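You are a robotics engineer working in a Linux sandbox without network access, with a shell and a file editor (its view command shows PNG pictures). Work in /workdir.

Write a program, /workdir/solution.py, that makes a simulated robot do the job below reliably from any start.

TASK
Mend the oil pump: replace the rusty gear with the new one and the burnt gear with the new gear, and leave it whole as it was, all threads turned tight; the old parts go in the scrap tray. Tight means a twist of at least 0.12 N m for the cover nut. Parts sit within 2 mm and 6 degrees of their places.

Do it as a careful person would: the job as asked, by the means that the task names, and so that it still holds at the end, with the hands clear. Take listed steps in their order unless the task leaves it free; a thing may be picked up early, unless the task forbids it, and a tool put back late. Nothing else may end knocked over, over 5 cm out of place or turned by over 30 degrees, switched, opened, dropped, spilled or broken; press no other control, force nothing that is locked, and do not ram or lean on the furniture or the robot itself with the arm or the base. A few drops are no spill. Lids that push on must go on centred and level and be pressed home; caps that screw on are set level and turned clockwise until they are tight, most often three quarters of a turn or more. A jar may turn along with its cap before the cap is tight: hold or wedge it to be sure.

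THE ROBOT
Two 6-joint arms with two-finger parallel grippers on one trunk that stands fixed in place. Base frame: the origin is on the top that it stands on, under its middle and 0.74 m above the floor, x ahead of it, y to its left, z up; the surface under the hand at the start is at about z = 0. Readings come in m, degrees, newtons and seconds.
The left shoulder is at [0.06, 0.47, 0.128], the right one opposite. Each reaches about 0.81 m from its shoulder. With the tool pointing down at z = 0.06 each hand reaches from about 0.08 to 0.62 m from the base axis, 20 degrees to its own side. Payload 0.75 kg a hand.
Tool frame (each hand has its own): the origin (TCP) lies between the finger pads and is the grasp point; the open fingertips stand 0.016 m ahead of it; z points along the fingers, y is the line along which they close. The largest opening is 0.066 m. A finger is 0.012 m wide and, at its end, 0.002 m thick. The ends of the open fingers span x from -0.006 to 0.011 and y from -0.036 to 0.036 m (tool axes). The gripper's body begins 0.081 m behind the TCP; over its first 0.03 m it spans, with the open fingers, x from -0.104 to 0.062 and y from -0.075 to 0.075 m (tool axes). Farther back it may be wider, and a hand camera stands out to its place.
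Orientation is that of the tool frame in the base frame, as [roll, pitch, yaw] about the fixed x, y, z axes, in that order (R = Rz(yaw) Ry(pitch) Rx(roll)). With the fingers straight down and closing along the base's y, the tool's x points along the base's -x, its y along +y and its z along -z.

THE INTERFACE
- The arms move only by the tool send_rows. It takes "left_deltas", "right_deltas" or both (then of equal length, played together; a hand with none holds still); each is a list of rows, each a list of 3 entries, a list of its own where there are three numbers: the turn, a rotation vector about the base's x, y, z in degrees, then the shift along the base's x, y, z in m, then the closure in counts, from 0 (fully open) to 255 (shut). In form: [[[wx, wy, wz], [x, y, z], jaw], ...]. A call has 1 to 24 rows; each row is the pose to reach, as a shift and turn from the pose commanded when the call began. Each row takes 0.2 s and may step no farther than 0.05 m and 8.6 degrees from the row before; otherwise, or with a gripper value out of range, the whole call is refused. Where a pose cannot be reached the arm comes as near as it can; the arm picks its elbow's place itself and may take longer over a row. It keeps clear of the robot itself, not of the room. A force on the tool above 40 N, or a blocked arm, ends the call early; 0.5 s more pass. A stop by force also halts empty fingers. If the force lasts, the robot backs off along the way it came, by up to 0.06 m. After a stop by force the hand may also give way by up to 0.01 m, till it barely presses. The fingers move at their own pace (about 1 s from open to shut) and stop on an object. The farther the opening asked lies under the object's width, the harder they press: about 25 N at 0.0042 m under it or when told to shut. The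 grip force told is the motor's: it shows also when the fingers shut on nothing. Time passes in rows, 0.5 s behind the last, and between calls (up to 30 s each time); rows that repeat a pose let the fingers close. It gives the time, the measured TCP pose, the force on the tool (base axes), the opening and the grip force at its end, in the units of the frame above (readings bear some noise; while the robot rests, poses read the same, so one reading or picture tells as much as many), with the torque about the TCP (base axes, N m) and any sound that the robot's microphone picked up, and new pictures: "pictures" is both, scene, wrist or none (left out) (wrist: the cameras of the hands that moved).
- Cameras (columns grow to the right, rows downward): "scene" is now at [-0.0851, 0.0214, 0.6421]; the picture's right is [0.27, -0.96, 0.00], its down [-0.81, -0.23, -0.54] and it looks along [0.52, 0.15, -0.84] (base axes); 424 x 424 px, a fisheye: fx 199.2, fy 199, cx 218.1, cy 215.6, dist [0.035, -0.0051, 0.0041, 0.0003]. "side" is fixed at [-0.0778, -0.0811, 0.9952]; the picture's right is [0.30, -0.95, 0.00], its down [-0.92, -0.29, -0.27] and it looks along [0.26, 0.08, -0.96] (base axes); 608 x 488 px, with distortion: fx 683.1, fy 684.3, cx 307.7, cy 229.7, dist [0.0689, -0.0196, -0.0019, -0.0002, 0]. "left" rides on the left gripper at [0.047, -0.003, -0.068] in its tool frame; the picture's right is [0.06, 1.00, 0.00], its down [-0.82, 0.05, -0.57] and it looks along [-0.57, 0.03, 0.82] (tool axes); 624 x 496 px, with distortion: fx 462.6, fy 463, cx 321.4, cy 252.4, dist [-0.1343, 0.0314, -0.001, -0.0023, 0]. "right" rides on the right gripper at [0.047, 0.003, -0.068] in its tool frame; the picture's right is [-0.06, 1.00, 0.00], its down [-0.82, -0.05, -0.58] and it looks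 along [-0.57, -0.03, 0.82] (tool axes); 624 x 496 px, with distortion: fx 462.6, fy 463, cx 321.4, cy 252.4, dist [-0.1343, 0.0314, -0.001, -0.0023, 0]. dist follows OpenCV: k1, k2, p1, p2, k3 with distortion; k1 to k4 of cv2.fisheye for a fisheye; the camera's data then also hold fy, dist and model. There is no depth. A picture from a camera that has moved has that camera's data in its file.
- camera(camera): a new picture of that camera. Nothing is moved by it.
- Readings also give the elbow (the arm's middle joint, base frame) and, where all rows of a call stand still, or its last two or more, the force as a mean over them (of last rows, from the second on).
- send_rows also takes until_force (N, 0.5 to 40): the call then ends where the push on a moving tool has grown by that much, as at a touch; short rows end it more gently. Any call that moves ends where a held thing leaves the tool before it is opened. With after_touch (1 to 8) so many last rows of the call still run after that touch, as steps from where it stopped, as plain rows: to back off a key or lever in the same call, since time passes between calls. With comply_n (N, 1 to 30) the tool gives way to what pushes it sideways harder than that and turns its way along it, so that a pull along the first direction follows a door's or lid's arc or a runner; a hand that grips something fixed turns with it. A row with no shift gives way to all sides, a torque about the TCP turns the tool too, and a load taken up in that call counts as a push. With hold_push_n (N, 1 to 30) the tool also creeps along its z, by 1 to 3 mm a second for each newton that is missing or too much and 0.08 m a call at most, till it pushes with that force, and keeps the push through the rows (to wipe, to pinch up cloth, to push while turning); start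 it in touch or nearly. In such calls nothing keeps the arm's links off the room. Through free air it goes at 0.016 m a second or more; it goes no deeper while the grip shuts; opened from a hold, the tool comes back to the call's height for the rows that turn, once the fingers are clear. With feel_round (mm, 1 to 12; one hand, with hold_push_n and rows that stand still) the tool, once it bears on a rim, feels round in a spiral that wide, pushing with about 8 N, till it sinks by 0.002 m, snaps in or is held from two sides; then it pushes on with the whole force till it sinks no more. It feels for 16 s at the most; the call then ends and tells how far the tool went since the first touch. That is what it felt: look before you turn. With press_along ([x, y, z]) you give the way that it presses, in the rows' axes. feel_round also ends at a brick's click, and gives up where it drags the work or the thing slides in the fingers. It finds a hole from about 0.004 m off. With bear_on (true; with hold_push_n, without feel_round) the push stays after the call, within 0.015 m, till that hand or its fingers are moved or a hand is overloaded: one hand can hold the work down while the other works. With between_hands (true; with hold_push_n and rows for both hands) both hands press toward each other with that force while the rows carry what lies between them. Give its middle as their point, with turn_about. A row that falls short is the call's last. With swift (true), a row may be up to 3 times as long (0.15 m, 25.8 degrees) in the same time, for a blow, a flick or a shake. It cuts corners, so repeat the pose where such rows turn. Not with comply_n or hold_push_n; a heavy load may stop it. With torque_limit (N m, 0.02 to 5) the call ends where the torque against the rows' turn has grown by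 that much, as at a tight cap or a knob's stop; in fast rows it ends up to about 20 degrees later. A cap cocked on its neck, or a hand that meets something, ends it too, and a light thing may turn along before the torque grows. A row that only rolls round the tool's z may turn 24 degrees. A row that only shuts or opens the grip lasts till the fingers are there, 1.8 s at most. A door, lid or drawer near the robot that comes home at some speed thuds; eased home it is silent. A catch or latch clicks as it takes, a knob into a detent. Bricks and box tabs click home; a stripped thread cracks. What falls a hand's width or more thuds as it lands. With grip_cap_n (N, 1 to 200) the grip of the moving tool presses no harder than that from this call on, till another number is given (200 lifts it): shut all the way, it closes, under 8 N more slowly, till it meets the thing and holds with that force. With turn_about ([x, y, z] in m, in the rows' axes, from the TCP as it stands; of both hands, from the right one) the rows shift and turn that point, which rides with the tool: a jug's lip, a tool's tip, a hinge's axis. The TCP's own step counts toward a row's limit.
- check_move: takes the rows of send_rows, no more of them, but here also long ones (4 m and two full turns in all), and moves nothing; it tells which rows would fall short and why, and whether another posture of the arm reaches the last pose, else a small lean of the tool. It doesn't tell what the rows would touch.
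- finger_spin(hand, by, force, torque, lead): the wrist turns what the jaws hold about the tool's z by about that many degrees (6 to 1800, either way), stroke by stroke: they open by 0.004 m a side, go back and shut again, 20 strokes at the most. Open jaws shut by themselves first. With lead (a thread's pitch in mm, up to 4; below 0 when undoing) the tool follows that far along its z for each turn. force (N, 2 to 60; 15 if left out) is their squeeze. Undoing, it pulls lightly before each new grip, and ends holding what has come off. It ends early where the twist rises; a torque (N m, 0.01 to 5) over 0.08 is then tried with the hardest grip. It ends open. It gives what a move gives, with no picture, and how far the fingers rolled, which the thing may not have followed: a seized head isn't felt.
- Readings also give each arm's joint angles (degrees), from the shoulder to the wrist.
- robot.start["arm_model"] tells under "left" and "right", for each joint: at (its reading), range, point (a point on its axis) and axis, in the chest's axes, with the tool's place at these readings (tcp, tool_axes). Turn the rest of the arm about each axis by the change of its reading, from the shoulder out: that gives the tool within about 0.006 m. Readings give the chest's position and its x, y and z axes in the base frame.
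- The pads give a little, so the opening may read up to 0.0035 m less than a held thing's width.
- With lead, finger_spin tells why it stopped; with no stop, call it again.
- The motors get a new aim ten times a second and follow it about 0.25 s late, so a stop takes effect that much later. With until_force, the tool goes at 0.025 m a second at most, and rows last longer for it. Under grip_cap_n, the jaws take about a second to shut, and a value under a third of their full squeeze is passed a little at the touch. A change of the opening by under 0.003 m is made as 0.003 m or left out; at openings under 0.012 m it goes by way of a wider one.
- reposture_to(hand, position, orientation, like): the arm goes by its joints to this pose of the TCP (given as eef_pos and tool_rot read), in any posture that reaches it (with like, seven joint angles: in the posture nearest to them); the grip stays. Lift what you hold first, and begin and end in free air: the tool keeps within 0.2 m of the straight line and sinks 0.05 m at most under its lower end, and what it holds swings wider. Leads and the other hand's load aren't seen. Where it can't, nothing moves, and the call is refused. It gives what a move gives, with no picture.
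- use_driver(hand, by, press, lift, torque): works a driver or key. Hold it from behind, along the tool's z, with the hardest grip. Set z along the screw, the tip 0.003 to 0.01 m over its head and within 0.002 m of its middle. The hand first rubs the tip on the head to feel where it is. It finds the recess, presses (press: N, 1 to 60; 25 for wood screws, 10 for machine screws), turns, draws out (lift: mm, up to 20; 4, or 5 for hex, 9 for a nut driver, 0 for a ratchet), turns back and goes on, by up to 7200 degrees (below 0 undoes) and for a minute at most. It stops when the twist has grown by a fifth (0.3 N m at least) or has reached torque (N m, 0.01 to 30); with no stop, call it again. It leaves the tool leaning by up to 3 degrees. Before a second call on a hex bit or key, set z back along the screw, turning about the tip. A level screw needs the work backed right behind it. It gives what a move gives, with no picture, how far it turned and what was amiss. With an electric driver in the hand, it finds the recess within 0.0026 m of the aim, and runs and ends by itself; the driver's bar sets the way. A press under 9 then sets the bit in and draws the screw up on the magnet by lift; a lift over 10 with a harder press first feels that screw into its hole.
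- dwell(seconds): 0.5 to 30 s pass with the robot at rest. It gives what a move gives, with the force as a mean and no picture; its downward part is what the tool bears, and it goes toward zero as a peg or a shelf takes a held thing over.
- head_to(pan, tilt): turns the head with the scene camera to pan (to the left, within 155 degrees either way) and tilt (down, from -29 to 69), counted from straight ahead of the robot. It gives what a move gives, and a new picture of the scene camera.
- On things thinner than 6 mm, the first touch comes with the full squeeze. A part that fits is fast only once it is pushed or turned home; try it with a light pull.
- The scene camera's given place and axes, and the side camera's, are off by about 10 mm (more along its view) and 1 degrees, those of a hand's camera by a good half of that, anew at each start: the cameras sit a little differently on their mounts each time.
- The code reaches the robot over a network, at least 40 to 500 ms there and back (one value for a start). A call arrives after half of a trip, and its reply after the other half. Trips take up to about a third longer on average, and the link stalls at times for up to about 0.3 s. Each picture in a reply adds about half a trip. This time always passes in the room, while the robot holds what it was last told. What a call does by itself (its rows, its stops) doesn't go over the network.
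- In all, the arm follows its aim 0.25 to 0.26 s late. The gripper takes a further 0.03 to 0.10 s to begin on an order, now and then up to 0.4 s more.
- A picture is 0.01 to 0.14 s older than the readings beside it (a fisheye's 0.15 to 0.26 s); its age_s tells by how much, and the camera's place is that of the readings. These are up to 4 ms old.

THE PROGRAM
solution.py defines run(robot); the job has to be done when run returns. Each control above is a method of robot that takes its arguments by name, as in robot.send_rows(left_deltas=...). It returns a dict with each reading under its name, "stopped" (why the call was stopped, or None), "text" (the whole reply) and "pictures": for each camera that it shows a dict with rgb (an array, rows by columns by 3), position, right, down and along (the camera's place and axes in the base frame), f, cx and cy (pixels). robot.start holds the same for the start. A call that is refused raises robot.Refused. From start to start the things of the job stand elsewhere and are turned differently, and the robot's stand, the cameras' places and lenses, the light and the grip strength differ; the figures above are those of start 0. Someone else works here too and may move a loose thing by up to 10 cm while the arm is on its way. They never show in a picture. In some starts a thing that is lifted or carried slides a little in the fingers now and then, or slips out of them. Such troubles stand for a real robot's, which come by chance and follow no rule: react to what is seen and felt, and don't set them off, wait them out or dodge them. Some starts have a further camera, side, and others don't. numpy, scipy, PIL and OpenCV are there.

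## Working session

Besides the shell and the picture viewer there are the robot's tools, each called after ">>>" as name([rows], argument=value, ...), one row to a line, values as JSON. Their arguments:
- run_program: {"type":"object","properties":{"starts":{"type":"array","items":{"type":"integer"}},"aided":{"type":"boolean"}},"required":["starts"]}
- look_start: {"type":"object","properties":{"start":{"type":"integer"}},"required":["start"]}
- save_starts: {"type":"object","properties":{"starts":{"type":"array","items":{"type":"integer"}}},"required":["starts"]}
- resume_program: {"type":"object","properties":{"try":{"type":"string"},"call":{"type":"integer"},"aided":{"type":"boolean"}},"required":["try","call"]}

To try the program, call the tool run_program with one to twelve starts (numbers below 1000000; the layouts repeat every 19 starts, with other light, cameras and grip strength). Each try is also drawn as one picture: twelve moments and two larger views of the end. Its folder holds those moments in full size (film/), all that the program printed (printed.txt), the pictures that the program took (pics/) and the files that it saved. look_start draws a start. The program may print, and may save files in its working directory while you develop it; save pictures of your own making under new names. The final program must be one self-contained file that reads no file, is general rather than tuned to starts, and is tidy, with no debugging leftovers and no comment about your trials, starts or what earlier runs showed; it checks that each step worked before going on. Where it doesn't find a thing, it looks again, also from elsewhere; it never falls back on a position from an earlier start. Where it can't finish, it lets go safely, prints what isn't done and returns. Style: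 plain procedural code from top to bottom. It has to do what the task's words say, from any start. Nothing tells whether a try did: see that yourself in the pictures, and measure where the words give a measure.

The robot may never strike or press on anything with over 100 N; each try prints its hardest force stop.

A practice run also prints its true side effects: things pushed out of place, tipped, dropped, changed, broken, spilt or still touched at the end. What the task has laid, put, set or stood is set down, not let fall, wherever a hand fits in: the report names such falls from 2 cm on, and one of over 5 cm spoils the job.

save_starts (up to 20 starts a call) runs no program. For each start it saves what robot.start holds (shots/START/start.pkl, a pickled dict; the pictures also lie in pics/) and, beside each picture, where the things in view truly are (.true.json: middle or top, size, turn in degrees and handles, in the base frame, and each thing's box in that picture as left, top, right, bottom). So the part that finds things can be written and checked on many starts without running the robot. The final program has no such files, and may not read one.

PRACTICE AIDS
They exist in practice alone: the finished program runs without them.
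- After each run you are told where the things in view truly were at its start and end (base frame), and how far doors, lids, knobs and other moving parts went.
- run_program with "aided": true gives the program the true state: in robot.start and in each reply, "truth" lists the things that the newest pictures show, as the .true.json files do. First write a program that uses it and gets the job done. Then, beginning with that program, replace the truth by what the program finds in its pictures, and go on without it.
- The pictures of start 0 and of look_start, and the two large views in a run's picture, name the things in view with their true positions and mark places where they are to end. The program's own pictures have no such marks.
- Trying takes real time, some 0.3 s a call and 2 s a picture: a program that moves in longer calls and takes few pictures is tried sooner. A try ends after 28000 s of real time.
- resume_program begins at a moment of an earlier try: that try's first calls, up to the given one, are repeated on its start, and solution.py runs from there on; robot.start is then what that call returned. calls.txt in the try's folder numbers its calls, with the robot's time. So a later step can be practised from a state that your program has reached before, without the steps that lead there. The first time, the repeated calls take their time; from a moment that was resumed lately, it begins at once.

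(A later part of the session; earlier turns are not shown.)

```bash
cd /workdir && cat src/60_handle.py
```

```text
# ---------------------------------------------------------------- finding, gripping and setting down parts

def make_part(name, kind):
    return dict(name=name, kind=kind, seat=None, pose=None, held=None, fitted=False)


def note_part(arm, part, frame, fitted=False):
    part["pose"], part["fitted"] = frame.copy(), fitted
    arm["room"][part["name"]] = solid(apply(frame, np.vstack(part["kind"]["pieces"])), 1 * MM)


def middle_of(part):
    return apply(part["pose"], part["kind"]["middle"] * Z)


def upright(part):
    return tilt_of(part["pose"]) < UPRIGHT


def raised(kind, place):
    """Whether a part with its middle at this place is up on the pump."""
    return place[2] > kind["middle"] + 13 * MM


def look_round(arm, place, size, yaws, count=2):
    """Close pictures of a thing, with the hand turned from the arm's bearing by the first of these yaws that it can take."""
    views, bearing = [], np.arctan2(*(place - SHOULDER)[1::-1])
    for height, yaw in itertools.product((0.055 + size, 0.1 + size), bearing + np.radians(yaws)):
        for lean in (0, -15 * DEG, 15 * DEG, -30 * DEG):
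            goal = hand_pose(place + height * Z - (0.45 * size + height * np.tan(lean)) * heading(yaw), yaw, lean)
            if len(views) < count and room_at(arm, goal) > 5 * MM and try_travel(arm, goal):
                open_wide(arm)
                views.append(look(arm))
                break
    return views


def inspect(arm, kind, place):
    """The pose of a part of this kind that stands or lies with its middle near a place; None if there is none."""
    if place[2] < kind["middle"] + 5 * MM:
        place = np.r_[place[:2], kind["middle"]]
    for _ in range(2):
        views, aimed = look_round(arm, place, kind["size"], (0, -70, 70, -35, 35, 130, -130)), place
        if not (kind["stuff"] == "steel" and raised(kind, place)):
            place = centred(arm, views, kind, place)
        if place is None or not views:
            return None
        if np.linalg.norm(place - aimed) < 15 * MM:
            break
    frame = standing_pose(views, kind, place)
    if frame is not None:
        return frame
    frame = lying_pose(arm, views, kind, place)
    if frame is None:
        return None
    across = np.degrees(np.arctan2(frame[1, 2], frame[0, 2]) - np.arctan2(*(place - SHOULDER)[1::-1]))
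    views += look_round(arm, place, kind["size"], [across + angle for angle in (90, -90, 55, -125, 125, -55)])
    return lying_pose(arm, views, kind, place)


def likely_places(job, part):
    """Where to look for a part: where it was last, and then wherever fresh pictures of the bench show its like."""
    arm, kind = job["arm"], part["kind"]
    last = tool_at(arm)[:3, 3] if part["pose"] is None else middle_of(part)
    yield from list(job["lumps"].values()) if part["pose"] is None else [last]
    for height in (0.22, 0.18):
        views = survey(arm, height) + look_round(arm, job["pump"][:3, 3], 0.13, (0, -90, 90, -45, 45), 3)
        arm["room"].pop(part["name"], None)
        note_bench(job, views)
        places = brass_places(arm, views) if kind is NUT else lumps(arm, bench_map(arm, views, kind["middle"]), kind, job["lumps"])
        trace("search", part["name"], np.array(places) * 1e3)
        yield from sorted(places, key=lambda place: np.linalg.norm(place - last))


def look_at_seat(arm, kind, seat):
    return look_round(arm, apply(seat, kind["middle"] * Z), kind["size"], (-60, 60, 0, -30, 30, 120, -120))


def seen_at_seat(arm, part):
    """Whether pictures show a part in its seat or stuck above it; notes it there, and which of the two it is."""
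    kind, seat = part["kind"], part["seat"]
    views = look_at_seat(arm, kind, seat)
    frame = seated_pose(views, kind, seat) if views else None
    if frame is not None:
        note_part(arm, part, frame, frame[2, 3] - seat[2, 3] < kind["play"])
    return frame is not None


def locate(job, part):
    """Finds a part that is not known to be fitted, and notes its pose."""
    arm, kind = job["arm"], part["kind"]
    if part["pose"] is not None and raised(kind, middle_of(part)) and seen_at_seat(arm, part):
        return
    for place in likely_places(job, part):
        frame = inspect(arm, kind, place)
        if frame is None:
            continue
        note_part(arm, part, frame)
        for name, lump in list(job["lumps"].items()):
            if np.hypot(*(lump - middle_of(part))[:2]) < kind["size"] + 10 * MM:
                del job["lumps"][name], arm["room"][name]
        audit(job, part, "located")
        return
    raise Stuck(f"the {part['name']} is not to be found")


def grip_pose(frame, height, pad, yaw, lean):
    """The tool's pose with a point of its pads on a part's axis at this height."""
    tool = hand_pose(apply(frame, height * Z), yaw, lean)
    return shifted(tool, -tool[:3, :3] @ pad)


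def upright_grips(part):
    kind, frame = part["kind"], part["pose"]
    return [(grip_pose(frame, kind["hold"], kind["pad"], yaw_of(frame) + yaw * DEG, lean * DEG), (lean / 14) ** 2)
            for yaw in kind["yaws"] for lean in kind["leans"]]


def slant_of(held):
    """By how much a held part's axis is turned from the hand's, about the line along which the fingers close."""
    return np.arctan2(-held[0, 2], -held[2, 2])


def lying_grips(part):
    """Grips across either end of a lying part; they cost the more, the less they let the hand right it."""
    kind, frame, options = part["kind"], part["pose"], []
    finger = along(finger_corners(kind["width"], 1)[[3, 0, 1, 2]], 2 * MM, closed=False)[0]
    yaws = np.arctan2(frame[1, 2], frame[0, 2]) + np.radians(range(0, 360, 180 if tilt_of(frame) < 165 * DEG else 30))
    for height, yaw, lean in itertools.product(kind["ends"], yaws, np.arange(-50, 51, 10) * DEG):
        goal = grip_pose(frame, height, np.array([3.5, 0, 11]) * MM, yaw, lean)
        local = apply(inverse(frame) @ goal, finger)
        on_teeth = (np.abs(local[:, 2] - GEAR["middle"]) < 11.5 * MM) & (np.hypot(*local[:, :2].T) < GEAR_TIP + 1.5 * MM)
        least = abs(slant_of(inverse(goal) @ frame)) - MOST_LEAN
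        if kind is NUT or not on_teeth.any():
            options.append((goal, 6 * sum(rest * DEG < least for rest in (kind["rights"], *kind["rests"])) + 3 * lean ** 2))
    return options


def gripping(arm, kind):
    return kind["width"] - 3 * MM < arm["gap"] < kind["widest"]


def note_held(job, part, frame):
    arm, balls = job["arm"], part["kind"]["balls"]
    part["held"], part["fitted"], job["holding"] = inverse(tool_at(arm)) @ frame, False, part
    arm["load"] = np.c_[apply(part["held"], balls[:, :3]), balls[:, 3]]
    arm["room"].pop(part["name"], None)


def still_there(arm, part):
    """Whether a picture shows a loose part where it is noted; an upright one is measured anew."""
    kind, view = part["kind"], look(arm)
    if upright(part):
        start = shifted(part["pose"], slide(view, kind["shape"], part["pose"], 16))
        found = fit([view], kind["shape"], part["pose"], [0.003, 0.003, 0.001, 0.002, 0.002, 0.1], start=start, glow=kind["glow"])
        trace("hover", part["name"], found["share"], found["count"], difference(found["pose"], part["pose"]) * S6)
        if found["share"] > 0.6:
            note_part(arm, part, found["pose"])
            return True
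    total, area = match([evidence(arm, view, kind, middle_of(part))], kind, part["pose"])
    trace("hover outline", part["name"], total / max(area, 1))
    return total > 0.3 * area


def take(job, part):
    """Grips a part where it is noted, and lifts it."""
    arm, kind = job["arm"], part["kind"]
    on_pump = raised(kind, middle_of(part))
    around_it = [name for name, thing in arm["room"].items() if not part["fitted"] and outside(thing, middle_of(part)) < 3 * MM]
    set_gap(arm, kind["opening"])
    goal = approach(arm, upright_grips(part) if upright(part) else lying_grips(part), kind["opening"], HOVER, [part["name"], *around_it])
    if goal is None:
        raise Stuck(f"there is no room to grip the {part['name']}")
    grip = inverse(part["pose"]) @ goal
    if not on_pump and not still_there(arm, part):
        raise Stuck(f"the {part['name']} has moved")
    goal = part["pose"] @ grip
    go(arm, shifted(goal, 18 * MM * Z), 1 * MM)
    go(arm, goal, 0.8 * MM)
    set_gap(arm, 0)
    state(arm, "gripped " + part["name"])
    if not gripping(arm, kind):
        part["fitted"] = False
        raise Stuck(f"the fingers shut to {arm['gap'] / MM:.1f} mm instead of on the {part['name']}")
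    off_centre = apply(inverse(tool_at(arm)), apply(part["pose"], kind["hold" if upright(part) else "middle"] * Z))[1]
    note_held(job, part, shifted(part["pose"], -off_centre * tool_at(arm)[:3, 1]))
    lift(arm, 44 * MM * on_pump, 30 * MM + 44 * MM * on_pump)
    check_hold(job)


def slipped_out(job):
    return job["arm"]["gap"] < job["holding"]["kind"]["width"] - 5 * MM


def check_hold(job):
    if slipped_out(job):
        raise Stuck(f"the {job['holding']['name']} slipped out of the fingers")


def measure_hold(job):
    """Measures how the held part sits in the fingers, also if it has slid; False if the picture does not show that."""
    arm, part = job["arm"], job["holding"]
    kind, view = part["kind"], look(arm)
    check_hold(job)
    noted = view["tool"] @ part["held"]
    near = [noted, shifted(noted, slide(view, kind["shape"], noted, 20))]
    far = [shifted(noted, view["tool"][:3, :3] @ [x, 0, z] * MM) for x in (-8, -4, 0, 4, 8) for z in (-4, 0, 4, 8)]
    for guesses, rise, tilt in ((near, 1 * MM, 0.04), (far, 3 * MM, 0.15)):
        found = max((fit([view], kind["shape"], guess, [2 * MM, 2 * MM, rise, tilt, tilt, 0.1], (10, 6, 4, 3, 3), glow=kind["glow"])
                     for guess in guesses), key=lambda entry: entry["count"])
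        trace("hold", part["name"], found["share"], found["count"], difference(inverse(view["tool"]) @ found["pose"], part["held"]) * S6, arm["gap"] * 1e3)
        if found["share"] > 0.6 and found["count"] > 25:
            note_held(job, part, found["pose"])
            audit(job, part, "held")
            return True
    return False


def held_well(job):
    """Whether a picture shows the held part straight and centred enough in the fingers to be fitted."""
    part, kind = job["holding"], job["holding"]["kind"]
    if not measure_hold(job):
        return False
    off = apply(part["held"], kind["hold"] * Z) - kind["pad"]
    trace("held well?", off * 1e3, 180 - tilt_of(part["held"]) / DEG)
    return np.pi - tilt_of(part["held"]) < kind["slant"] and np.linalg.norm(off * [1, 1, 0.5]) < kind["offset"]


def release(job):
    arm, part = job["arm"], job["holding"]
    job["holding"], arm["load"] = None, NO_LOAD
    note_part(arm, part, tool_at(arm) @ part["held"])
    set_gap(arm, part["kind"]["opening"])


def rise_clear(arm):
    glide(arm, shifted(tool_at(arm), HOVER * Z))


def resting_tool(part, spot, yaw, lean):
    """The tool's pose at which the held part touches down with its middle over a spot."""
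    tool = hand_pose(np.zeros(3), yaw, lean)
    frame = tool @ part["held"]
    lowest = apply(frame, np.vstack(part["kind"]["pieces"]))[:, 2].min()
    return shifted(tool, spot - np.r_[apply(frame, part["kind"]["middle"] * Z)[:2], lowest])


def free_spots(job, radius):
    """Places on the mat with this much room round them, the handiest first."""
    free, roomy = job["free"].copy(), np.ones_like(job["free"])
    for name, thing in job["arm"]["room"].items():
        free &= ~footprint(thing["points"])
        if name in TALL and name != "pump":
            roomy &= ~footprint(thing["points"])
    depth, reach = depth_in(free), np.linalg.norm(CELLS - SHOULDER, axis=-1)
    cost = np.linalg.norm(CELLS - job["pump"][:3, 3], axis=-1) - 5 * np.minimum(depth - radius, 25 * MM)
    cost += 3 * np.maximum(np.abs(reach - 0.34) - 0.1, 0) + 2 * np.maximum(0.11 - depth_in(roomy), 0)
    cost[(depth < radius) | (reach > 0.55)] = np.inf
    for _ in range(12):
        if np.isfinite(cost.min()):
            spot = CELLS.reshape(-1, 3)[cost.argmin()]
            cost[np.linalg.norm(CELLS - spot, axis=-1) < 35 * MM] = np.inf
            yield spot


def set_down(job):
    """Sets the held part on a free place of the mat, as nearly upright as the hand can turn it."""
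    arm, part = job["arm"], job["holding"]
    kind, slant = part["kind"], slant_of(part["held"])
    for tilt in np.radians((0, kind["rights"], *kind["rests"])):
        lean = slant - np.sign(slant) * tilt
        for spot in free_spots(job, kind["size"] + 4 * MM) if abs(lean) < MOST_LEAN + 8 * DEG else ():
            options = [(resting_tool(part, spot, yaw * DEG, lean), 0.1 * abs(wrap(yaw * DEG - hand_yaw(tool_at(arm)))))
                       for yaw in range(0, 360, 20)]
            goal = approach(arm, options, kind["opening"], 28 * MM)
            if goal is None:
                continue
            if abs(slant) < 40 * DEG and measure_hold(job):
                goal = resting_tool(part, spot, hand_yaw(goal), lean + np.clip(slant_of(part["held"]) - slant, -0.2, 0.2))
            check_hold(job)
            go(arm, shifted(goal, 14 * MM * Z), 2.5 * MM)
            height = lower(arm, goal)
            trace("set down", part["name"], spot * 1e3, "tilt", tilt / DEG, "lean", lean / DEG, "height", height * 1e3)
            check_hold(job)
            if height < 11 * MM:
                release(job)
                return rise_clear(arm)
            rise_clear(arm)
    raise Stuck(f"there is no free place for the {part['name']}")


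def pick_up(job, part):
    """Takes a part so that it can be fitted, unless it is; one that lies or is held askew is first stood on a free place."""
    for _ in range(7):
        if job["holding"] is part:
            set_down(job)
        locate(job, part)
        if part["fitted"]:
            return
        take(job, part)
        if upright(part) and held_well(job):
            return
    raise Stuck(f"the {part['name']} cannot be gripped straight")
```

```bash
cd /workdir && cat src/65_job.py exp/full.py
```

```text
# ---------------------------------------------------------------- the nuts

LEAD = 1.25 * MM / (360 * DEG)      # how far a nut rises as it turns
NUT_FREE = 63.5 * MM                # the height of a nut's foot where it leaves the thread
TIGHT = 0.2                         # the twist, beyond that of a running nut, at which tightening ends


def nut_strokes(arm, nut, frame):
    """The grip on a nut on a stud at which its counter-clockwise strokes begin, and their angle."""
    for stroke in (120, 60):
        costs = {yaw: crowding(arm, grip_pose(frame, NUT["hold"], NUT["pad"], yaw_of(frame) + yaw * DEG, 0), NUT["opening"],
                               (nut["name"], "cover", "stud 1", "stud 2", "stud 3")) for yaw in range(0, 360, 15)}
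        cost, first = min((max(costs[(yaw + step) % 360] for step in range(0, stroke + 1, 15)), yaw) for yaw in NUT["yaws"])
        if cost < np.inf:
            trace("strokes", nut["name"], first, stroke, cost)
            return grip_pose(frame, NUT["hold"], NUT["pad"], yaw_of(frame) + first * DEG, 0), stroke * DEG
    raise Stuck(f"there is no room to turn the {nut['name']}")


def comes_free(arm):
    """Whether a light pull lifts the gripped nut by more than the arm gives."""
    start, rise = tool_at(arm), 0.0
    for least in (1 * MM, 3.5 * MM, 6.5 * MM):
        send(arm, [aim_for(arm, joints_near(arm, shifted(start, (rise + 8 * MM) * Z), arm["q"]))] * 2)
        rise = tool_at(arm)[2, 3] - start[2, 3]
        trace("pull", rise * 1e3, arm["gap"] * 1e3)
        if rise < least:
            return False
    return True


def turn_nut(arm, nut, angle):
    """Shuts the fingers on a nut on its stud and turns it counter-clockwise by the angle."""
    if arm["asked"]:
        send(arm, [idle(arm), idle(arm), rolled(idle(arm), angle)], [arm["asked"], 0, 0])
    else:
        send(arm, [rolled(arm["aim"], angle)])
    if not gripping(arm, NUT):
        nut["fitted"] = False
        raise Stuck(f"the fingers are not on the {nut['name']}")
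    nut["pose"][2, 3] = np.clip(nut["pose"][2, 3] + LEAD * angle, COVER_TOP, NUT_FREE)


def reach_nut(arm, goal):
    """Brings the open fingers round a nut on its stud: from above, or by rolling back if they are there."""
    if np.linalg.norm(miss_at(arm, goal, TIP * Z)) > 8 * MM:
        set_gap(arm, NUT["opening"])
        travel(arm, shifted(goal, HOVER * Z))
        return dive(arm, goal, 12 * MM, TIP * Z)
    back = rolled(idle(arm), arm["q"][5] - joints_near(arm, goal, arm["q"])[5])
    send(arm, [idle(arm)] * 3 + [back], [arm["asked"]] * 2 + [NUT["opening"]] * 2)
    if np.linalg.norm(miss_at(arm, goal, TIP * Z)) > 1.8 * MM:
        trace("  resettle", miss_at(arm, goal, TIP * Z) * 1e3)
        settle(arm, goal, 1.2 * MM)


def unscrew(job, nut):
    """Turns a nut off its stud and lifts it."""
    arm = job["arm"]
    begin, stroke = nut_strokes(arm, nut, nut["pose"])
    grip = inverse(nut["pose"]) @ begin
    for count in range(round(10 * 360 * DEG / stroke)):
        reach_nut(arm, nut["pose"] @ grip)
        turn_nut(arm, nut, stroke)
        if count < 1 or abs(arm["gap"] - NUT["width"]) > 1 * MM: state(arm, "stroke")
        if nut["pose"][2, 3] > NUT_FREE - 0.5 * MM:
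            held = inverse(tool_at(arm)) @ pose(nut["pose"][:3, 3], tool_at(arm)[:3, :3] @ grip[:3, :3].T)
            if comes_free(arm):
                trace("free after", count + 1, held[:3, 3] * 1e3)
                note_held(job, nut, tool_at(arm) @ held)
                lift(arm, 0, 25 * MM)
                return check_hold(job)
    raise Stuck(f"the {nut['name']} does not come off")


def start_nut(job, nut):
    """Sets the held nut on its stud and turns it until the thread has caught."""
    arm = job["arm"]
    loose = shifted(nut["seat"], (NUT_FREE - COVER_TOP) * Z)
    begin, stroke = nut_strokes(arm, nut, loose)
    end = hand_pose(begin[:3, 3], hand_yaw(begin) + stroke)
    for _ in range(4):
        travel(arm, shifted(end, 25 * MM * Z))
        if not held_well(job):
            raise Stuck(f"the {nut['name']} has slid in the fingers")
        dive(arm, shifted(end, loose[:3, 3] - apply(end, nut["held"][:3, 3])), 5 * MM, nut["held"][:3, 3])
        sink(arm, 4 * MM)
        if measure_hold(job) and np.hypot(*difference(tool_at(arm) @ nut["held"], loose)[:2]) < 2.2 * MM:
            trace("on stud", difference(tool_at(arm) @ nut["held"], loose)[:3] * 1e3)
            frame = flat_pose(*loose[:2, 3], NUT_FREE - LEAD * stroke, yaw_of(tool_at(arm) @ nut["held"]))
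            send(arm, [rolled(arm["aim"], -stroke)])
            caught = not comes_free(arm)
            check_hold(job)
            if caught:
                release(job)
                return note_part(arm, nut, frame, True)
        lift(arm, 16 * MM, 20 * MM)
    raise Stuck(f"the {nut['name']} does not catch its thread")


def tighten(job, nut):
    """Runs a nut down in long strokes, and in short steps near its seat, until the twist rises or the flats slip."""
    arm = job["arm"]
    begin, stroke = nut_strokes(arm, nut, nut["pose"])
    grip, running = inverse(nut["pose"]) @ hand_pose(begin[:3, 3], hand_yaw(begin) + stroke), []
    for count in range(round(10 * 360 * DEG / stroke)):
        reach_nut(arm, nut["pose"] @ grip)
        rest, narrowest = stroke, np.inf
        while rest > 1 * DEG:
            to_go = (nut["pose"][2, 3] - COVER_TOP) / LEAD
            step = np.clip(to_go - 30 * DEG, 5 * DEG, rest)
            turn_nut(arm, nut, -step)
            rest, narrowest = rest - step, min(narrowest, arm["gap"])
            rise = twist(arm) - np.median(running[:15] or [0.08])
            running.append(twist(arm))
            if rise > 0.06: trace("   twist", rise, arm["gap"] * 1e3)
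            if rise > TIGHT or rise > TIGHT / 2 and arm["gap"] > narrowest + 0.6 * MM:
                trace("tight after", count, (stroke - rest) / DEG, "running", np.median(running[:15]))
                state(arm, "tight")
                if to_go - step > 360 * DEG:
                    unscrew(job, nut)
                    raise Stuck(f"the {nut['name']} binds above its seat")
                set_gap(arm, NUT["opening"])
                note_part(arm, nut, nut["pose"], True)
                return rise_clear(arm)
    nut["fitted"] = False
    raise Stuck(f"the {nut['name']} does not get tight")


# ---------------------------------------------------------------- the gears and the cover

def tell_gears_apart(job):
    """Notes the seats of the old gears in the open pump: the rusty one is the redder."""
    arm, pump, found = job["arm"], job["pump"], []
    views = look_at_seat(arm, GEAR, pump @ flat_pose(0, 0, GEAR_FOOT))
    for side in (1, -1):
        seat = pump @ flat_pose(0, side * GEAR_APART / 2, GEAR_FOOT)
        frame = seated_pose(views, GEAR, seat) if views else None
        if frame is None:
            raise Stuck("the old gears are not to be seen in the pump")
        red, blue = np.median(sample(tints(views[0]), project(views[0], apply(seat, ring((0, 0), 11 * MM, GEAR_FACE)))[None])[0], 0)
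        found.append((red - blue, flat_pose(*seat[:3, 3], yaw_of(frame))))
    for old, new, (_, seat) in zip(job["old"], job["new"], sorted(found, key=lambda entry: -entry[0])):
        old["seat"] = new["seat"] = seat
        note_part(arm, old, seat, True)


def mesh(job, gear):
    """Turns a gear's seat so that its teeth fall between those of the gear beside it."""
    pump, beside = job["pump"], next(other["seat"] for other in job["new"] if other is not gear)
    views = look_at_seat(job["arm"], GEAR, pump @ flat_pose(0, 0, GEAR_FOOT))
    frame = seated_pose(views, GEAR, beside) if views else None
    if frame is not None:
        trace("mesh", wrap(TOOTH / 2 + 2 * yaw_of(pump) - yaw_of(frame) - yaw_of(gear["seat"]), TOOTH) / DEG)
        gear["seat"] = flat_pose(*gear["seat"][:3, 3], TOOTH / 2 + 2 * yaw_of(pump) - yaw_of(frame))


def insert(job):
    """Lowers the held gear or cover into its seat, lets it settle and looks that it is home."""
    arm, part, depth = job["arm"], job["holding"], 20 * MM
    seats = [part["seat"] @ flat_pose(0, 0, 0, spin) for spin in np.arange(0, 359 * DEG, part["kind"]["period"])]
    goal = approach(arm, [(seat @ inverse(part["held"]), 0.0) for seat in seats], part["kind"]["opening"], depth + 22 * MM)
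    if goal is None:
        raise Stuck(f"there is no room to fit the {part['name']}")
    seat = goal @ part["held"]
    for _ in range(3):
        if not held_well(job):
            raise Stuck(f"the {part['name']} has slid in the fingers")
        goal = seat @ inverse(part["held"])
        dive(arm, shifted(goal, (depth - 4 * MM) * Z), 8 * MM, apply(part["held"], 10 * MM * Z))
        height = lower(arm, goal)
        trace("inserted", part["name"], height * 1e3)
        check_hold(job)
        if height < 14 * MM:
            release(job)
            rise_clear(arm)
            if seen_at_seat(arm, part) and part["fitted"]:
                return
            break
        lift(arm, 10 * MM, 22 * MM)
    raise Stuck(f"the {part['name']} does not go home")


def scrap(job, gear, end):
    """Takes an old gear to one end (1 or -1) of the scrap tray."""
    arm = job["arm"]
    if job["holding"] is not gear:
        if not gear["fitted"]:
            if in_tray(job, gear):
                return
            locate(job, gear)
        take(job, gear)
    options = []
    for along_tray, across, swivel, lean in itertools.product((36 * end, 20 * end, 0), (-12, 0, 12), (-20, 0, 20), (39, 48, 57)):
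        spot = apply(job["tray"], [along_tray * MM, across * MM, TRAY_FLOOR])
        yaw = np.arctan2(*(spot - SHOULDER)[1::-1]) + swivel * DEG
        options.append((resting_tool(gear, spot, yaw, lean * DEG), (36 - abs(along_tray)) / 8 + abs(across) / 20 + (lean - 39) / 15))
    goal = approach(arm, options, GEAR["opening"], HOVER, ["tray"])
    if goal is None:
        raise Stuck("the scrap tray is out of reach")
    check_hold(job)
    if not tray_in_place(job):
        note_tray(job, [])
        raise Stuck("the scrap tray has moved")
    go(arm, shifted(goal, 14 * MM * Z), 2.5 * MM)
    height = lower(arm, goal)
    trace("into tray", height * 1e3)
    release(job)
    rise_clear(arm)
    if not in_tray(job, gear):
        raise Stuck(f"the {gear['name']} is not to be seen in the tray")


def fit_gear(job, gear):
    if job["holding"] is None:
        mesh(job, gear)
    pick_up(job, gear)
    if not gear["fitted"]:
        insert(job)


def fit_cover(job, cover):
    pick_up(job, cover)
    if not cover["fitted"]:
        insert(job)


def fit_nut(job, nut):
    if not nut["fitted"]:
        pick_up(job, nut)
    if not nut["fitted"]:
        start_nut(job, nut)
    tighten(job, nut)


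def take_off(job, part):
    """Takes a nut or the cover off the pump and sets it on the mat."""
    if job["holding"] is not part:
        if not part["fitted"]:
            locate(job, part)
        if not raised(part["kind"], middle_of(part)):
            return
        if part["fitted"] and part["kind"] is NUT:
            unscrew(job, part)
        else:
            take(job, part)
    set_down(job)


# ---------------------------------------------------------------- the job

def look_over_bench(job):
    """Finds the things on the bench, and calibrates the arm against the pump."""
    arm = job["arm"]
    leaflet = find_leaflet(arm["robot"])
    if leaflet is not None:
        arm["room"]["leaflet"] = solid(apply(leaflet, LEAFLET), 25 * MM)
    pump, views = find_pump(arm)
    arm["mat"] = mat_colour(views)
    note_pump_bulk(arm, pump, BOSS_TOP)
    pump, closer = calibrate_at_pump(arm, pump)
    note_pump_bulk(arm, pump, BOSS_TOP)
    job["pump"], views = pump, [place_view(arm, view) for view in views + closer]
    if leaflet is not None:
        note_leaflet(arm, leaflet, views)
    note_tray(job, views)
    note_bench(job, views)
    note_pump_bulk(arm, pump, COVER_FOOT)
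    for part, place in zip((job["cover"], *job["nuts"]), [(0, 0, COVER_FOOT), *np.c_[STUDS, np.full(3, COVER_TOP)]]):
        part["seat"] = pump @ flat_pose(*place)
        note_part(arm, part, part["seat"], True)


def recover(job):
    """After a mishap: notes where a lost part will have landed, and brings the hand up into free air."""
    arm, part = job["arm"], job["holding"]
    relax(arm)
    if part is not None and slipped_out(job):
        x, y, z = apply(tool_at(arm) @ part["held"], part["kind"]["middle"] * Z)
        below = [thing for name, thing in arm["room"].items() if name in ("cover", "pump", "plate")]
        level = next((height for height in np.arange(z, 0, -MM) if any(outside(thing, [x, y, height]) < 0 for thing in below)), 0.0)
        job["holding"], arm["load"] = None, NO_LOAD
        note_part(arm, part, flat_pose(x, y, level))
    if job["holding"] is None and arm["asked"] < NUT["opening"]:
        set_gap(arm, max(arm["gap"] + 8 * MM, NUT["opening"]))
    if clearance(arm, arm["q"]) < ROOMY:
        lift(arm, 16 * MM, HOVER)


def persist(job, step, *details):
    """Does a step, and takes it up again after a mishap; False if it could not be done."""
    for attempt in range(8):
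        try:
            if attempt:
                recover(job)
            step(job, *details)
            return True
        except (Stuck, job["arm"]["robot"].Refused) as trouble:
            print(f"Trouble: {trouble}.")
            trace("TROUBLE", trouble, job["arm"]["reply"]["stopped"])
    return False


def let_go(job):
    """Sets down whatever the hand still holds."""
    recover(job)
    if job["holding"] is not None:
        set_down(job)


def draw_back(job):
    travel(job["arm"], polar_pose(0, 0.2, 0.24))


def make_job(robot):
    arm, left = make_arm(robot, "right"), make_arm(robot, "left")
    tuck(left)
    take_reading(arm, left["reply"])
    tuck(arm)
    restate(arm)
    return dict(arm=arm, lumps={}, holding=None, cover=make_part("cover", COVER),
                nuts=[make_part(f"nut {number}", NUT) for number in (1, 2, 3)],
                old=[make_part("rusty gear", RUSTY_GEAR), make_part("burnt gear", BURNT_GEAR)],
                new=[make_part(f"new gear {number}", GEAR) for number in (1, 2)])


def steps_of(job):
    steps = [("find the things on the bench", look_over_bench)]
    steps += [(f"take off the {part['name']}", take_off, part) for part in (*job["nuts"], job["cover"])]
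    steps += [("tell the old gears apart", tell_gears_apart)]
    for old, new, end in zip(job["old"], job["new"], (1, -1)):
        steps += [(f"put the {old['name']} in the scrap tray", scrap, old, end), (f"fit the {new['name']}", fit_gear, new)]
    steps += [("fit the cover", fit_cover, job["cover"])]
    return steps + [(f"fit and tighten the {nut['name']}", fit_nut, nut) for nut in job["nuts"]]


def run(robot):
    job, undone, blocked = make_job(robot), [], False
    for label, step, *details in steps_of(job):
        if blocked or not persist(job, step, *details):
            undone.append(label)
            blocked = blocked or step is not scrap or details[0]["fitted"]
            persist(job, let_go)
    persist(job, draw_back)
    print("Not done: " + "; ".join(undone) + "." if undone else "The pump is mended.")
def main(robot):
    if 'STATE' in globals(): job = restore(robot); first = job['next']
    else: job = make_job(robot); first = 0
    for k, step in enumerate(steps_of(job)):
        if k < first: continue
        if k == 1: note_truth(job)
        job['next'] = k; checkpoint('s%d' % k, job); trace('=== STEP', k, step[0], 't', job['arm']['reply'].get('t'))
        if not persist(job, *step[1:]): trace('DONE FAILED at', step[0]); break
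    else: trace('DONE ok')
    persist(job, let_go); persist(job, draw_back)
```

```bash
cd /workdir && cat src/30_vision.py src/40_shapes.py
```

```text
# ---------------------------------------------------------------- pictures

def project(view, points):
    """Pixels of points of the world."""
    local = apply(inverse(view["pose"]), points)
    k = view["dist"]
    if view["model"] == "fisheye":
        off = np.maximum(np.hypot(local[..., 0], local[..., 1]), 1e-9)
        angle = np.arctan2(off, local[..., 2])
        scale = angle * np.polyval([k[3], k[2], k[1], k[0], 1], angle ** 2) / off
        u, v = local[..., 0] * scale, local[..., 1] * scale
    else:
        depth = np.maximum(local[..., 2], 0.7 * np.hypot(local[..., 0], local[..., 1]) + 1e-6)
        x, y = local[..., 0] / depth, local[..., 1] / depth
        r = x * x + y * y
        scale = 1 + r * (k[0] + r * (k[1] + r * k[4]))
        u = x * scale + 2 * k[2] * x * y + k[3] * (r + 2 * x * x)
        v = y * scale + k[2] * (r + 2 * y * y) + 2 * k[3] * x * y
    return np.stack([view["f"] * u + view["cx"], view["fy"] * v + view["cy"]], -1)


def rays(view, pixels):
    matrix = np.array([[view["f"], 0, view["cx"]], [0, view["fy"], view["cy"]], [0, 0, 1.0]])
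    undistort = cv2.fisheye.undistortPoints if view["model"] == "fisheye" else cv2.undistortPoints
    flat = undistort(np.array(pixels, float).reshape(-1, 1, 2), matrix, np.array(view["dist"], float)).reshape(-1, 2)
    return np.c_[flat, np.ones(len(flat))] @ view["pose"][:3, :3].T


def on_level(view, pixels, height):
    """The points at this height that these pixels show."""
    ways, eye = rays(view, pixels), view["pose"][:3, 3]
    return eye + ways * ((height - eye[2]) / np.minimum(ways[:, 2:], -0.05))


def sample(image, pixels):
    pixels = np.asarray(pixels, np.float32)
    return cv2.remap(image, pixels[..., 0], pixels[..., 1], cv2.INTER_LINEAR, borderMode=cv2.BORDER_REPLICATE)


def make_view(picture, frame, mat=(1, 1, 1)):
    """A picture with its camera's pose and its layers; mat is the colour that the layer "warm" takes as neutral."""
    smooth = cv2.GaussianBlur(picture["rgb"].astype(np.float32), (0, 0), 0.7)
    red, green, blue = cv2.split(smooth)
    layers = dict(red=red, blue=blue, grey=(red + green + blue) / 3, white=smooth.min(2),
                  warm=red / np.float32(mat[0]) - blue / np.float32(mat[2]))
    return dict(picture, pose=frame, smooth=smooth, mat=np.float32(mat), layers=layers, hidden=np.zeros(red.shape, np.uint8))


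def look(arm):
    """A picture of the hand camera, with its true pose and with the fingers masked."""
    send(arm, [arm["aim"]], pictures="wrist")
    return place_view(arm, dict(arm["reply"]["pictures"][arm["hand"]], q=arm["q"], gap=arm["gap"]))


def place_view(arm, picture):
    tool = tool_at(arm, picture["q"])
    view = dict(make_view(picture, tool @ arm["mount"], arm["mat"]), tool=tool)
    for side in (-1, 1):
        tip, heel, inner, outer = finger_corners(view["gap"], side)
        bend = tip + 1.3 * (outer - tip)
        corners = project(view, apply(view["tool"], [bend, tip, heel, inner]))
        edge = corners[0, 0] + 700 * side
        low = corners[2] + 3 * (corners[3] - corners[2])
        outline = np.vstack([[edge, corners[0, 1] - 45], corners[:3], low, [edge, low[1]]]).astype(np.int32)
        cv2.fillPoly(view["hidden"], [outline], 1)
        cv2.polylines(view["hidden"], [outline], True, 1, 12)
    return view


def cover_up(view, mask, points, margin=4):
    """Adds the outline of a convex thing to a mask."""
    hull = cv2.convexHull(project(view, points).astype(np.int32))
    cv2.fillConvexPoly(mask, hull, 1)
    if margin:
        cv2.polylines(mask, [hull], True, 1, 2 * margin)
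    return mask


def in_sight(view, points, mask):
    pixels = project(view, points)
    seen = ((pixels > 4) & (pixels < np.array(mask.shape[::-1]) - 5)).all(1)
    column, row = pixels[seen].round().astype(int).T
    seen[seen] = mask[row, column] == 0
    return seen


# ---------------------------------------------------------------- fitting shapes to the edges in pictures
# A shape is a function of the eye's place in the thing's frame. It gives groups of edge points, each with its
# direction (the thing lies to the left), the layer that shows it, the sign of the step in that layer from
# outside to inside (0 for either) and the convex solids that may hide it.

def ring(centre, radius, height, count=24, phase=0.0):
    angles = phase + np.arange(count) * 2 * np.pi / count
    return np.c_[centre[0] + radius * np.cos(angles), centre[1] + radius * np.sin(angles), np.full(count, height)]


def box(centre, half_x, half_y, height):
    return np.array([[centre[0] + a * half_x, centre[1] + b * half_y, height]
                     for a, b in ((1, 1), (-1, 1), (-1, -1), (1, -1))])


def post(centre, radius, low, high):
    return np.vstack([ring(centre, radius, low, 12), ring(centre, radius, high, 12)])


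def along(corners, spacing, closed=True):
    """Points and directions along the sides of a polygon."""
    points, ways = [], []
    for a, b in zip(corners if closed else corners[:-1], np.roll(corners, -1, 0)):
        count = max(1, int(np.linalg.norm(b - a) / spacing))
        points.append(a + (0.05 + 0.9 * (np.arange(count)[:, None] + 0.5) / count) * (b - a))
        ways.append(np.tile(unit(b - a), (count, 1)))
    return np.vstack(points), np.vstack(ways)


def around(centre, radius, height, count=24):
    return ring(centre, radius, height, count), ring((0, 0), 1, 0, count, np.pi / 2)


def facing(edge, eye, sign, least=0.0):
    """The part of a level edge whose wall faces the eye (sign 1) or is turned from it (sign -1)."""
    points, ways = edge
    keep = sign * (np.cross(ways, Z) * unit(eye - points)).sum(1) > least
    return points[keep], ways[keep]


def edges(edge, layer, sign, behind=()):
    return dict(points=edge[0], ways=edge[1], layer=layer, sign=sign, behind=behind)


def edge_profiles(view, shape, frame, span):
    """For each visible edge point: the point, its pixel, its normal and the contrast across it at each offset."""
    offsets = np.arange(-span - 1, span + 1.01, 0.5)
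    found, masks = [], {}
    for group in shape(apply(inverse(frame), view["pose"][:3, 3])):
        if id(group["behind"]) not in masks:
            mask = view["hidden"].copy()
            for solid in group["behind"]:
                cover_up(view, mask, apply(frame, solid))
            masks[id(group["behind"])] = mask
        seen = in_sight(view, apply(frame, group["points"]), masks[id(group["behind"])])
        if not seen.any():
            continue
        points = group["points"][seen]
        pixels = project(view, apply(frame, points))
        ways = unit(project(view, apply(frame, points + 1e-4 * group["ways"][seen])) - pixels)
        normals = np.c_[-ways[:, 1], ways[:, 0]]
        spots = pixels[:, None] + offsets[None, :, None] * normals[:, None]
        values = sum(sample(view["layers"][group["layer"]], spots + k * ways[:, None]) for k in (-1.5, 0, 1.5)) / 3
        light = sample(view["layers"]["grey"], spots).mean(1, keepdims=True) + 15
        steps = (values[:, :-4] - values[:, 4:]) / light
        found.append((points, pixels, normals, steps * group["sign"] if group["sign"] else np.abs(steps)))
    if not found:
        return np.zeros((0, 3)), np.zeros((0, 2)), np.zeros((0, 2)), np.zeros((0, len(offsets) - 4))
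    return [np.concatenate(part) for part in zip(*found)]


def edge_matches(view, shape, frame, span):
    """Edge points, the pixels where the picture shows them, their normals, and how many were looked for."""
    points, pixels, normals, steps = edge_profiles(view, shape, frame, span)
    offsets = np.arange(-span, span + 0.01, 0.5)[1:-1]
    middle = steps[:, 1:-1]
    peaks = (middle >= steps[:, :-2]) & (middle > steps[:, 2:]) & (middle > 0.04)
    scores = np.where(peaks, np.abs(middle) ** 0.7 * np.exp(-0.8 * (offsets / span) ** 2), 0)
    keep = np.flatnonzero(scores.max(1, initial=0) > 0)
    best = scores[keep].argmax(1)
    a, b, c = (steps[keep, best + k] for k in range(3))
    shift = offsets[best] + 0.25 * (a - c) / np.minimum(a - 2 * b + c, -1e-6)
    return points[keep], pixels[keep] + shift[:, None] * normals[keep], normals[keep], len(points)


def slide(view, shape, frame, span):
    """The shift across the line of sight, of up to span pixels, that best lays the shape on the picture."""
    points, _, normals, steps = edge_profiles(view, shape, frame, span)
    if len(points) < 8:
        return np.zeros(3)
    steps = cv2.dilate(np.clip(steps, 0, 0.25).astype(np.float32), np.ones((1, 7)))
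    steps = cv2.blur(steps, (5, 1))
    grid = np.mgrid[-span:span + 1, -span:span + 1].reshape(2, -1).T
    grid = grid[np.hypot(*grid.T) <= span]
    columns = np.clip((2 * (grid @ normals.T + span)).round().astype(int), 0, steps.shape[1] - 1)
    best = grid[steps[np.arange(len(points)), columns].sum(1).argmax()]
    depth = apply(inverse(view["pose"]) @ frame, points)[:, 2].mean()
    return view["pose"][:3, :2] @ best * depth / view["f"]


def fit(views, shape, guess, spread, spans=(8, 5, 3, 3), start=None, glow=1e-3):
    """The pose of a thing from its edges. spread: how far off the guess may be, in the thing's own axes;
    glow: by how many pixels the picture may show its outline grown or shrunk.

    Gives the pose, the share and number of edge points that it explains, and the fit's information matrix."""
    frame, grown = guess if start is None else start, 0.0
    spread = np.maximum(np.r_[spread, glow], 1e-6)
    share, count, information = 0.0, 0, np.zeros((7, 7))
    for span in spans:
        matches = [edge_matches(view, shape, frame, span) for view in views]
        if sum(len(match[0]) for match in matches) < 6:
            return dict(pose=frame, share=0.0, count=0, information=np.zeros((6, 6)))

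        def misses(trial):
            return grown + np.concatenate([((project(view, apply(trial, points)) - pixels) * normals).sum(1)
                                           for view, (points, pixels, normals, _) in zip(views, matches)])

        for _ in range(4):
            miss = misses(frame)
            slopes = np.transpose([misses(frame @ nudged(np.eye(4), 1e-6 * d)) - miss for d in np.eye(6)]) / 1e-6
            slopes = np.c_[slopes, np.ones(len(miss))]
            weights = 1 / (1 + (miss / max(span / 4, 1.0)) ** 2) ** 2
            information = slopes.T @ (slopes * weights[:, None])
            strayed = np.r_[difference(inverse(guess) @ frame, np.eye(4)), grown]
            step = np.linalg.solve(information + np.diag(spread ** -2), slopes.T @ (weights * miss) + strayed / spread ** 2)
            frame, grown = frame @ nudged(np.eye(4), -step[:6]), grown - step[6]
        count = int((np.abs(misses(frame)) < 1.2).sum())
        share = count / sum(match[3] for match in matches)
    return dict(pose=frame, share=share, count=count, information=information[:6, :6], grown=grown)


# ---------------------------------------------------------------- the shapes of the things
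# The pump's frame stands on the bench under the middle of its plate, with x toward the single stud.

STUDS = np.array([[-30, 47], [-30, -47], [42, 0]]) * MM
PLATE_TOP = 9.6 * MM
COVER_FOOT, COVER_TOP, BOSS_TOP = 48 * MM, 56 * MM, 73 * MM
NUT_HEIGHT, NUT_CORNER, NUT_FLANGE, NUT_BORE = 13 * MM, 8.18 * MM, 8.85 * MM, 4.28 * MM
COVER_HOLE, STUD_TOP = 4.8 * MM, 65 * MM
GEAR_UNDER, GEAR_FACE, GEAR_TOP, GEAR_TIP, SHAFT, TOOTH = 12 * MM, 32 * MM, 52 * MM, 21 * MM, 6 * MM, 36 * DEG
GEAR_FOOT, GEAR_APART = 16 * MM, 36.4 * MM
BOLTS = [((57.9, 72.9), -39), ((57.9, -72.9), -1), ((-57.9, 72.9), 1), ((-57.9, -72.9), -19)]
HALF_OUTLINE = np.array([[49.6, 7.1], [20.6, 38.4], [11.2, 44.6], [-27.6, 57.1], [-37.4, 54.4], [-40.8, 47]]) * MM
OUTLINE = np.c_[np.vstack([HALF_OUTLINE, HALF_OUTLINE[::-1] * [1, -1]]), np.zeros(12)]
PORTS = np.vstack([box((-46 * MM, 0), 8 * MM, 12 * MM, z) for z in (15 * MM, 40 * MM)])
LEAFLET_FACE = np.array([[0, 210, 0], [0, -210, 0], [124, -210, 265], [124, 210, 265]]) * MM
LEAFLET = np.vstack([LEAFLET_FACE, LEAFLET_FACE[:2] + 193 * MM * X])


def finger_corners(gap, side):
    """In the tool's frame: both corners of a fingertip, a point on its inner edge and one on its outer edge."""
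    corners = np.array([[8.8, 0.0, 16.17], [-1.42, -0.14, 15.83], [-18.16, 4.6, -30], [13.6, 13.35, -10]]) * MM
    return (corners + gap / 2 * Y) * [1, side, 1]


def finger_shape(gap):
    groups = []
    for side in (-1, 1):
        tip, heel, inner, outer = finger_corners(gap, side)
        points, ways = along(np.array([outer, tip, heel, inner]), 1.5 * MM, closed=False)
        groups.append(edges((points, side * ways), "grey", -1))
    return lambda eye: groups


def plate_edges(eye):
    behind = [np.vstack([1.04 * OUTLINE + z * Z for z in (PLATE_TOP, COVER_TOP)]), PORTS,
              np.vstack([post(stud, NUT_FLANGE, COVER_TOP, BOSS_TOP) for stud in STUDS])]
    groups = [edges(facing(along(box((0, 0), 69.57 * MM, 84.57 * MM, PLATE_TOP), 5 * MM), eye, -1), "blue", -1, behind),
              edges(along(box((-61.96 * MM, 0), 5.68 * MM, 30.16 * MM, PLATE_TOP), 3 * MM), "red", 1, behind)]
    for centre, phase in BOLTS:
        head = ring(np.array(centre) * MM, 7.13 * MM, 14.83 * MM, 6, phase * DEG)
        groups.append(edges(along(head, 2.3 * MM), "red", 1, behind))
    return groups


def cover_edges(eye):
    behind = [post(stud, NUT_FLANGE, COVER_TOP, COVER_TOP + NUT_HEIGHT) for stud in STUDS]
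    behind.append(np.vstack([box((0, 0), 12 * MM, 30 * MM, z) for z in (COVER_TOP, BOSS_TOP)]))
    return [edges(facing(along(OUTLINE + COVER_TOP * Z, 3.5 * MM), eye, -1, 0.1), "red", 1, behind)]


def closed_pump_shape(eye):
    bores = [edges(around(stud, NUT_BORE, COVER_TOP + NUT_HEIGHT, 16), "grey", -1) for stud in STUDS]
    return plate_edges(eye) + cover_edges(eye) + bores


def cover_shape(eye):
    """The cover alone, with its frame in the middle of its underside."""
    top = (COVER_TOP - COVER_FOOT) * Z
    behind = [np.vstack([box((0, 0), 12 * MM, 30 * MM, z - COVER_FOOT) for z in (COVER_TOP, BOSS_TOP)])]
    holes = [edges(around(stud, COVER_HOLE, top[2], 20), "red", -1, behind) for stud in STUDS]
    return holes + [edges(facing(along(OUTLINE + top, 2.5 * MM), eye, -1, 0.1), "red", 1, behind)]


def nut_shape(eye):
    """A nut, with its frame under its flange and x toward a corner."""
    corners = ring((0, 0), NUT_CORNER, NUT_HEIGHT, 6)
    return [edges(around((0, 0), NUT_BORE, NUT_HEIGHT, 24), "warm", -1),
            edges(facing(along(corners, 1 * MM), eye, -1, 0.03), "warm", 1),
            edges(facing(along(corners, 1 * MM), eye, 1, 0.03), "red", 0),
            edges(facing(around((0, 0), NUT_FLANGE, 0, 48), eye, 1, 0.1), "warm", 1)]


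def gear_outline(height):
    flank = np.array([[13.35, -2.1], [16.2, -2.6], [18.3, -2.35], [21.1, -0.95]]) * MM
    tooth = np.c_[np.vstack([flank, flank[::-1] * [1, -1]]), np.full(8, height)]
    return np.vstack([tooth @ turn(k * TOOTH * Z).T for k in range(10)])


def gear_shape(eye):
    """A gear, with its frame under the short end of its shaft and x along a tooth."""
    return [edges(along(gear_outline(GEAR_FACE), 1.3 * MM), "red", 0, [post((0, 0), SHAFT - 0.5 * MM, GEAR_FACE, GEAR_TOP)]),
            edges(around((0, 0), SHAFT - 1.15 * MM, GEAR_TOP, 20), "grey", 0)]


def leaflet_shape(eye):
    """The leaflet, with its frame in the middle of its front foot and x toward its back."""
    return [edges(along(LEAFLET_FACE, 12 * MM), "white", 1)]
```

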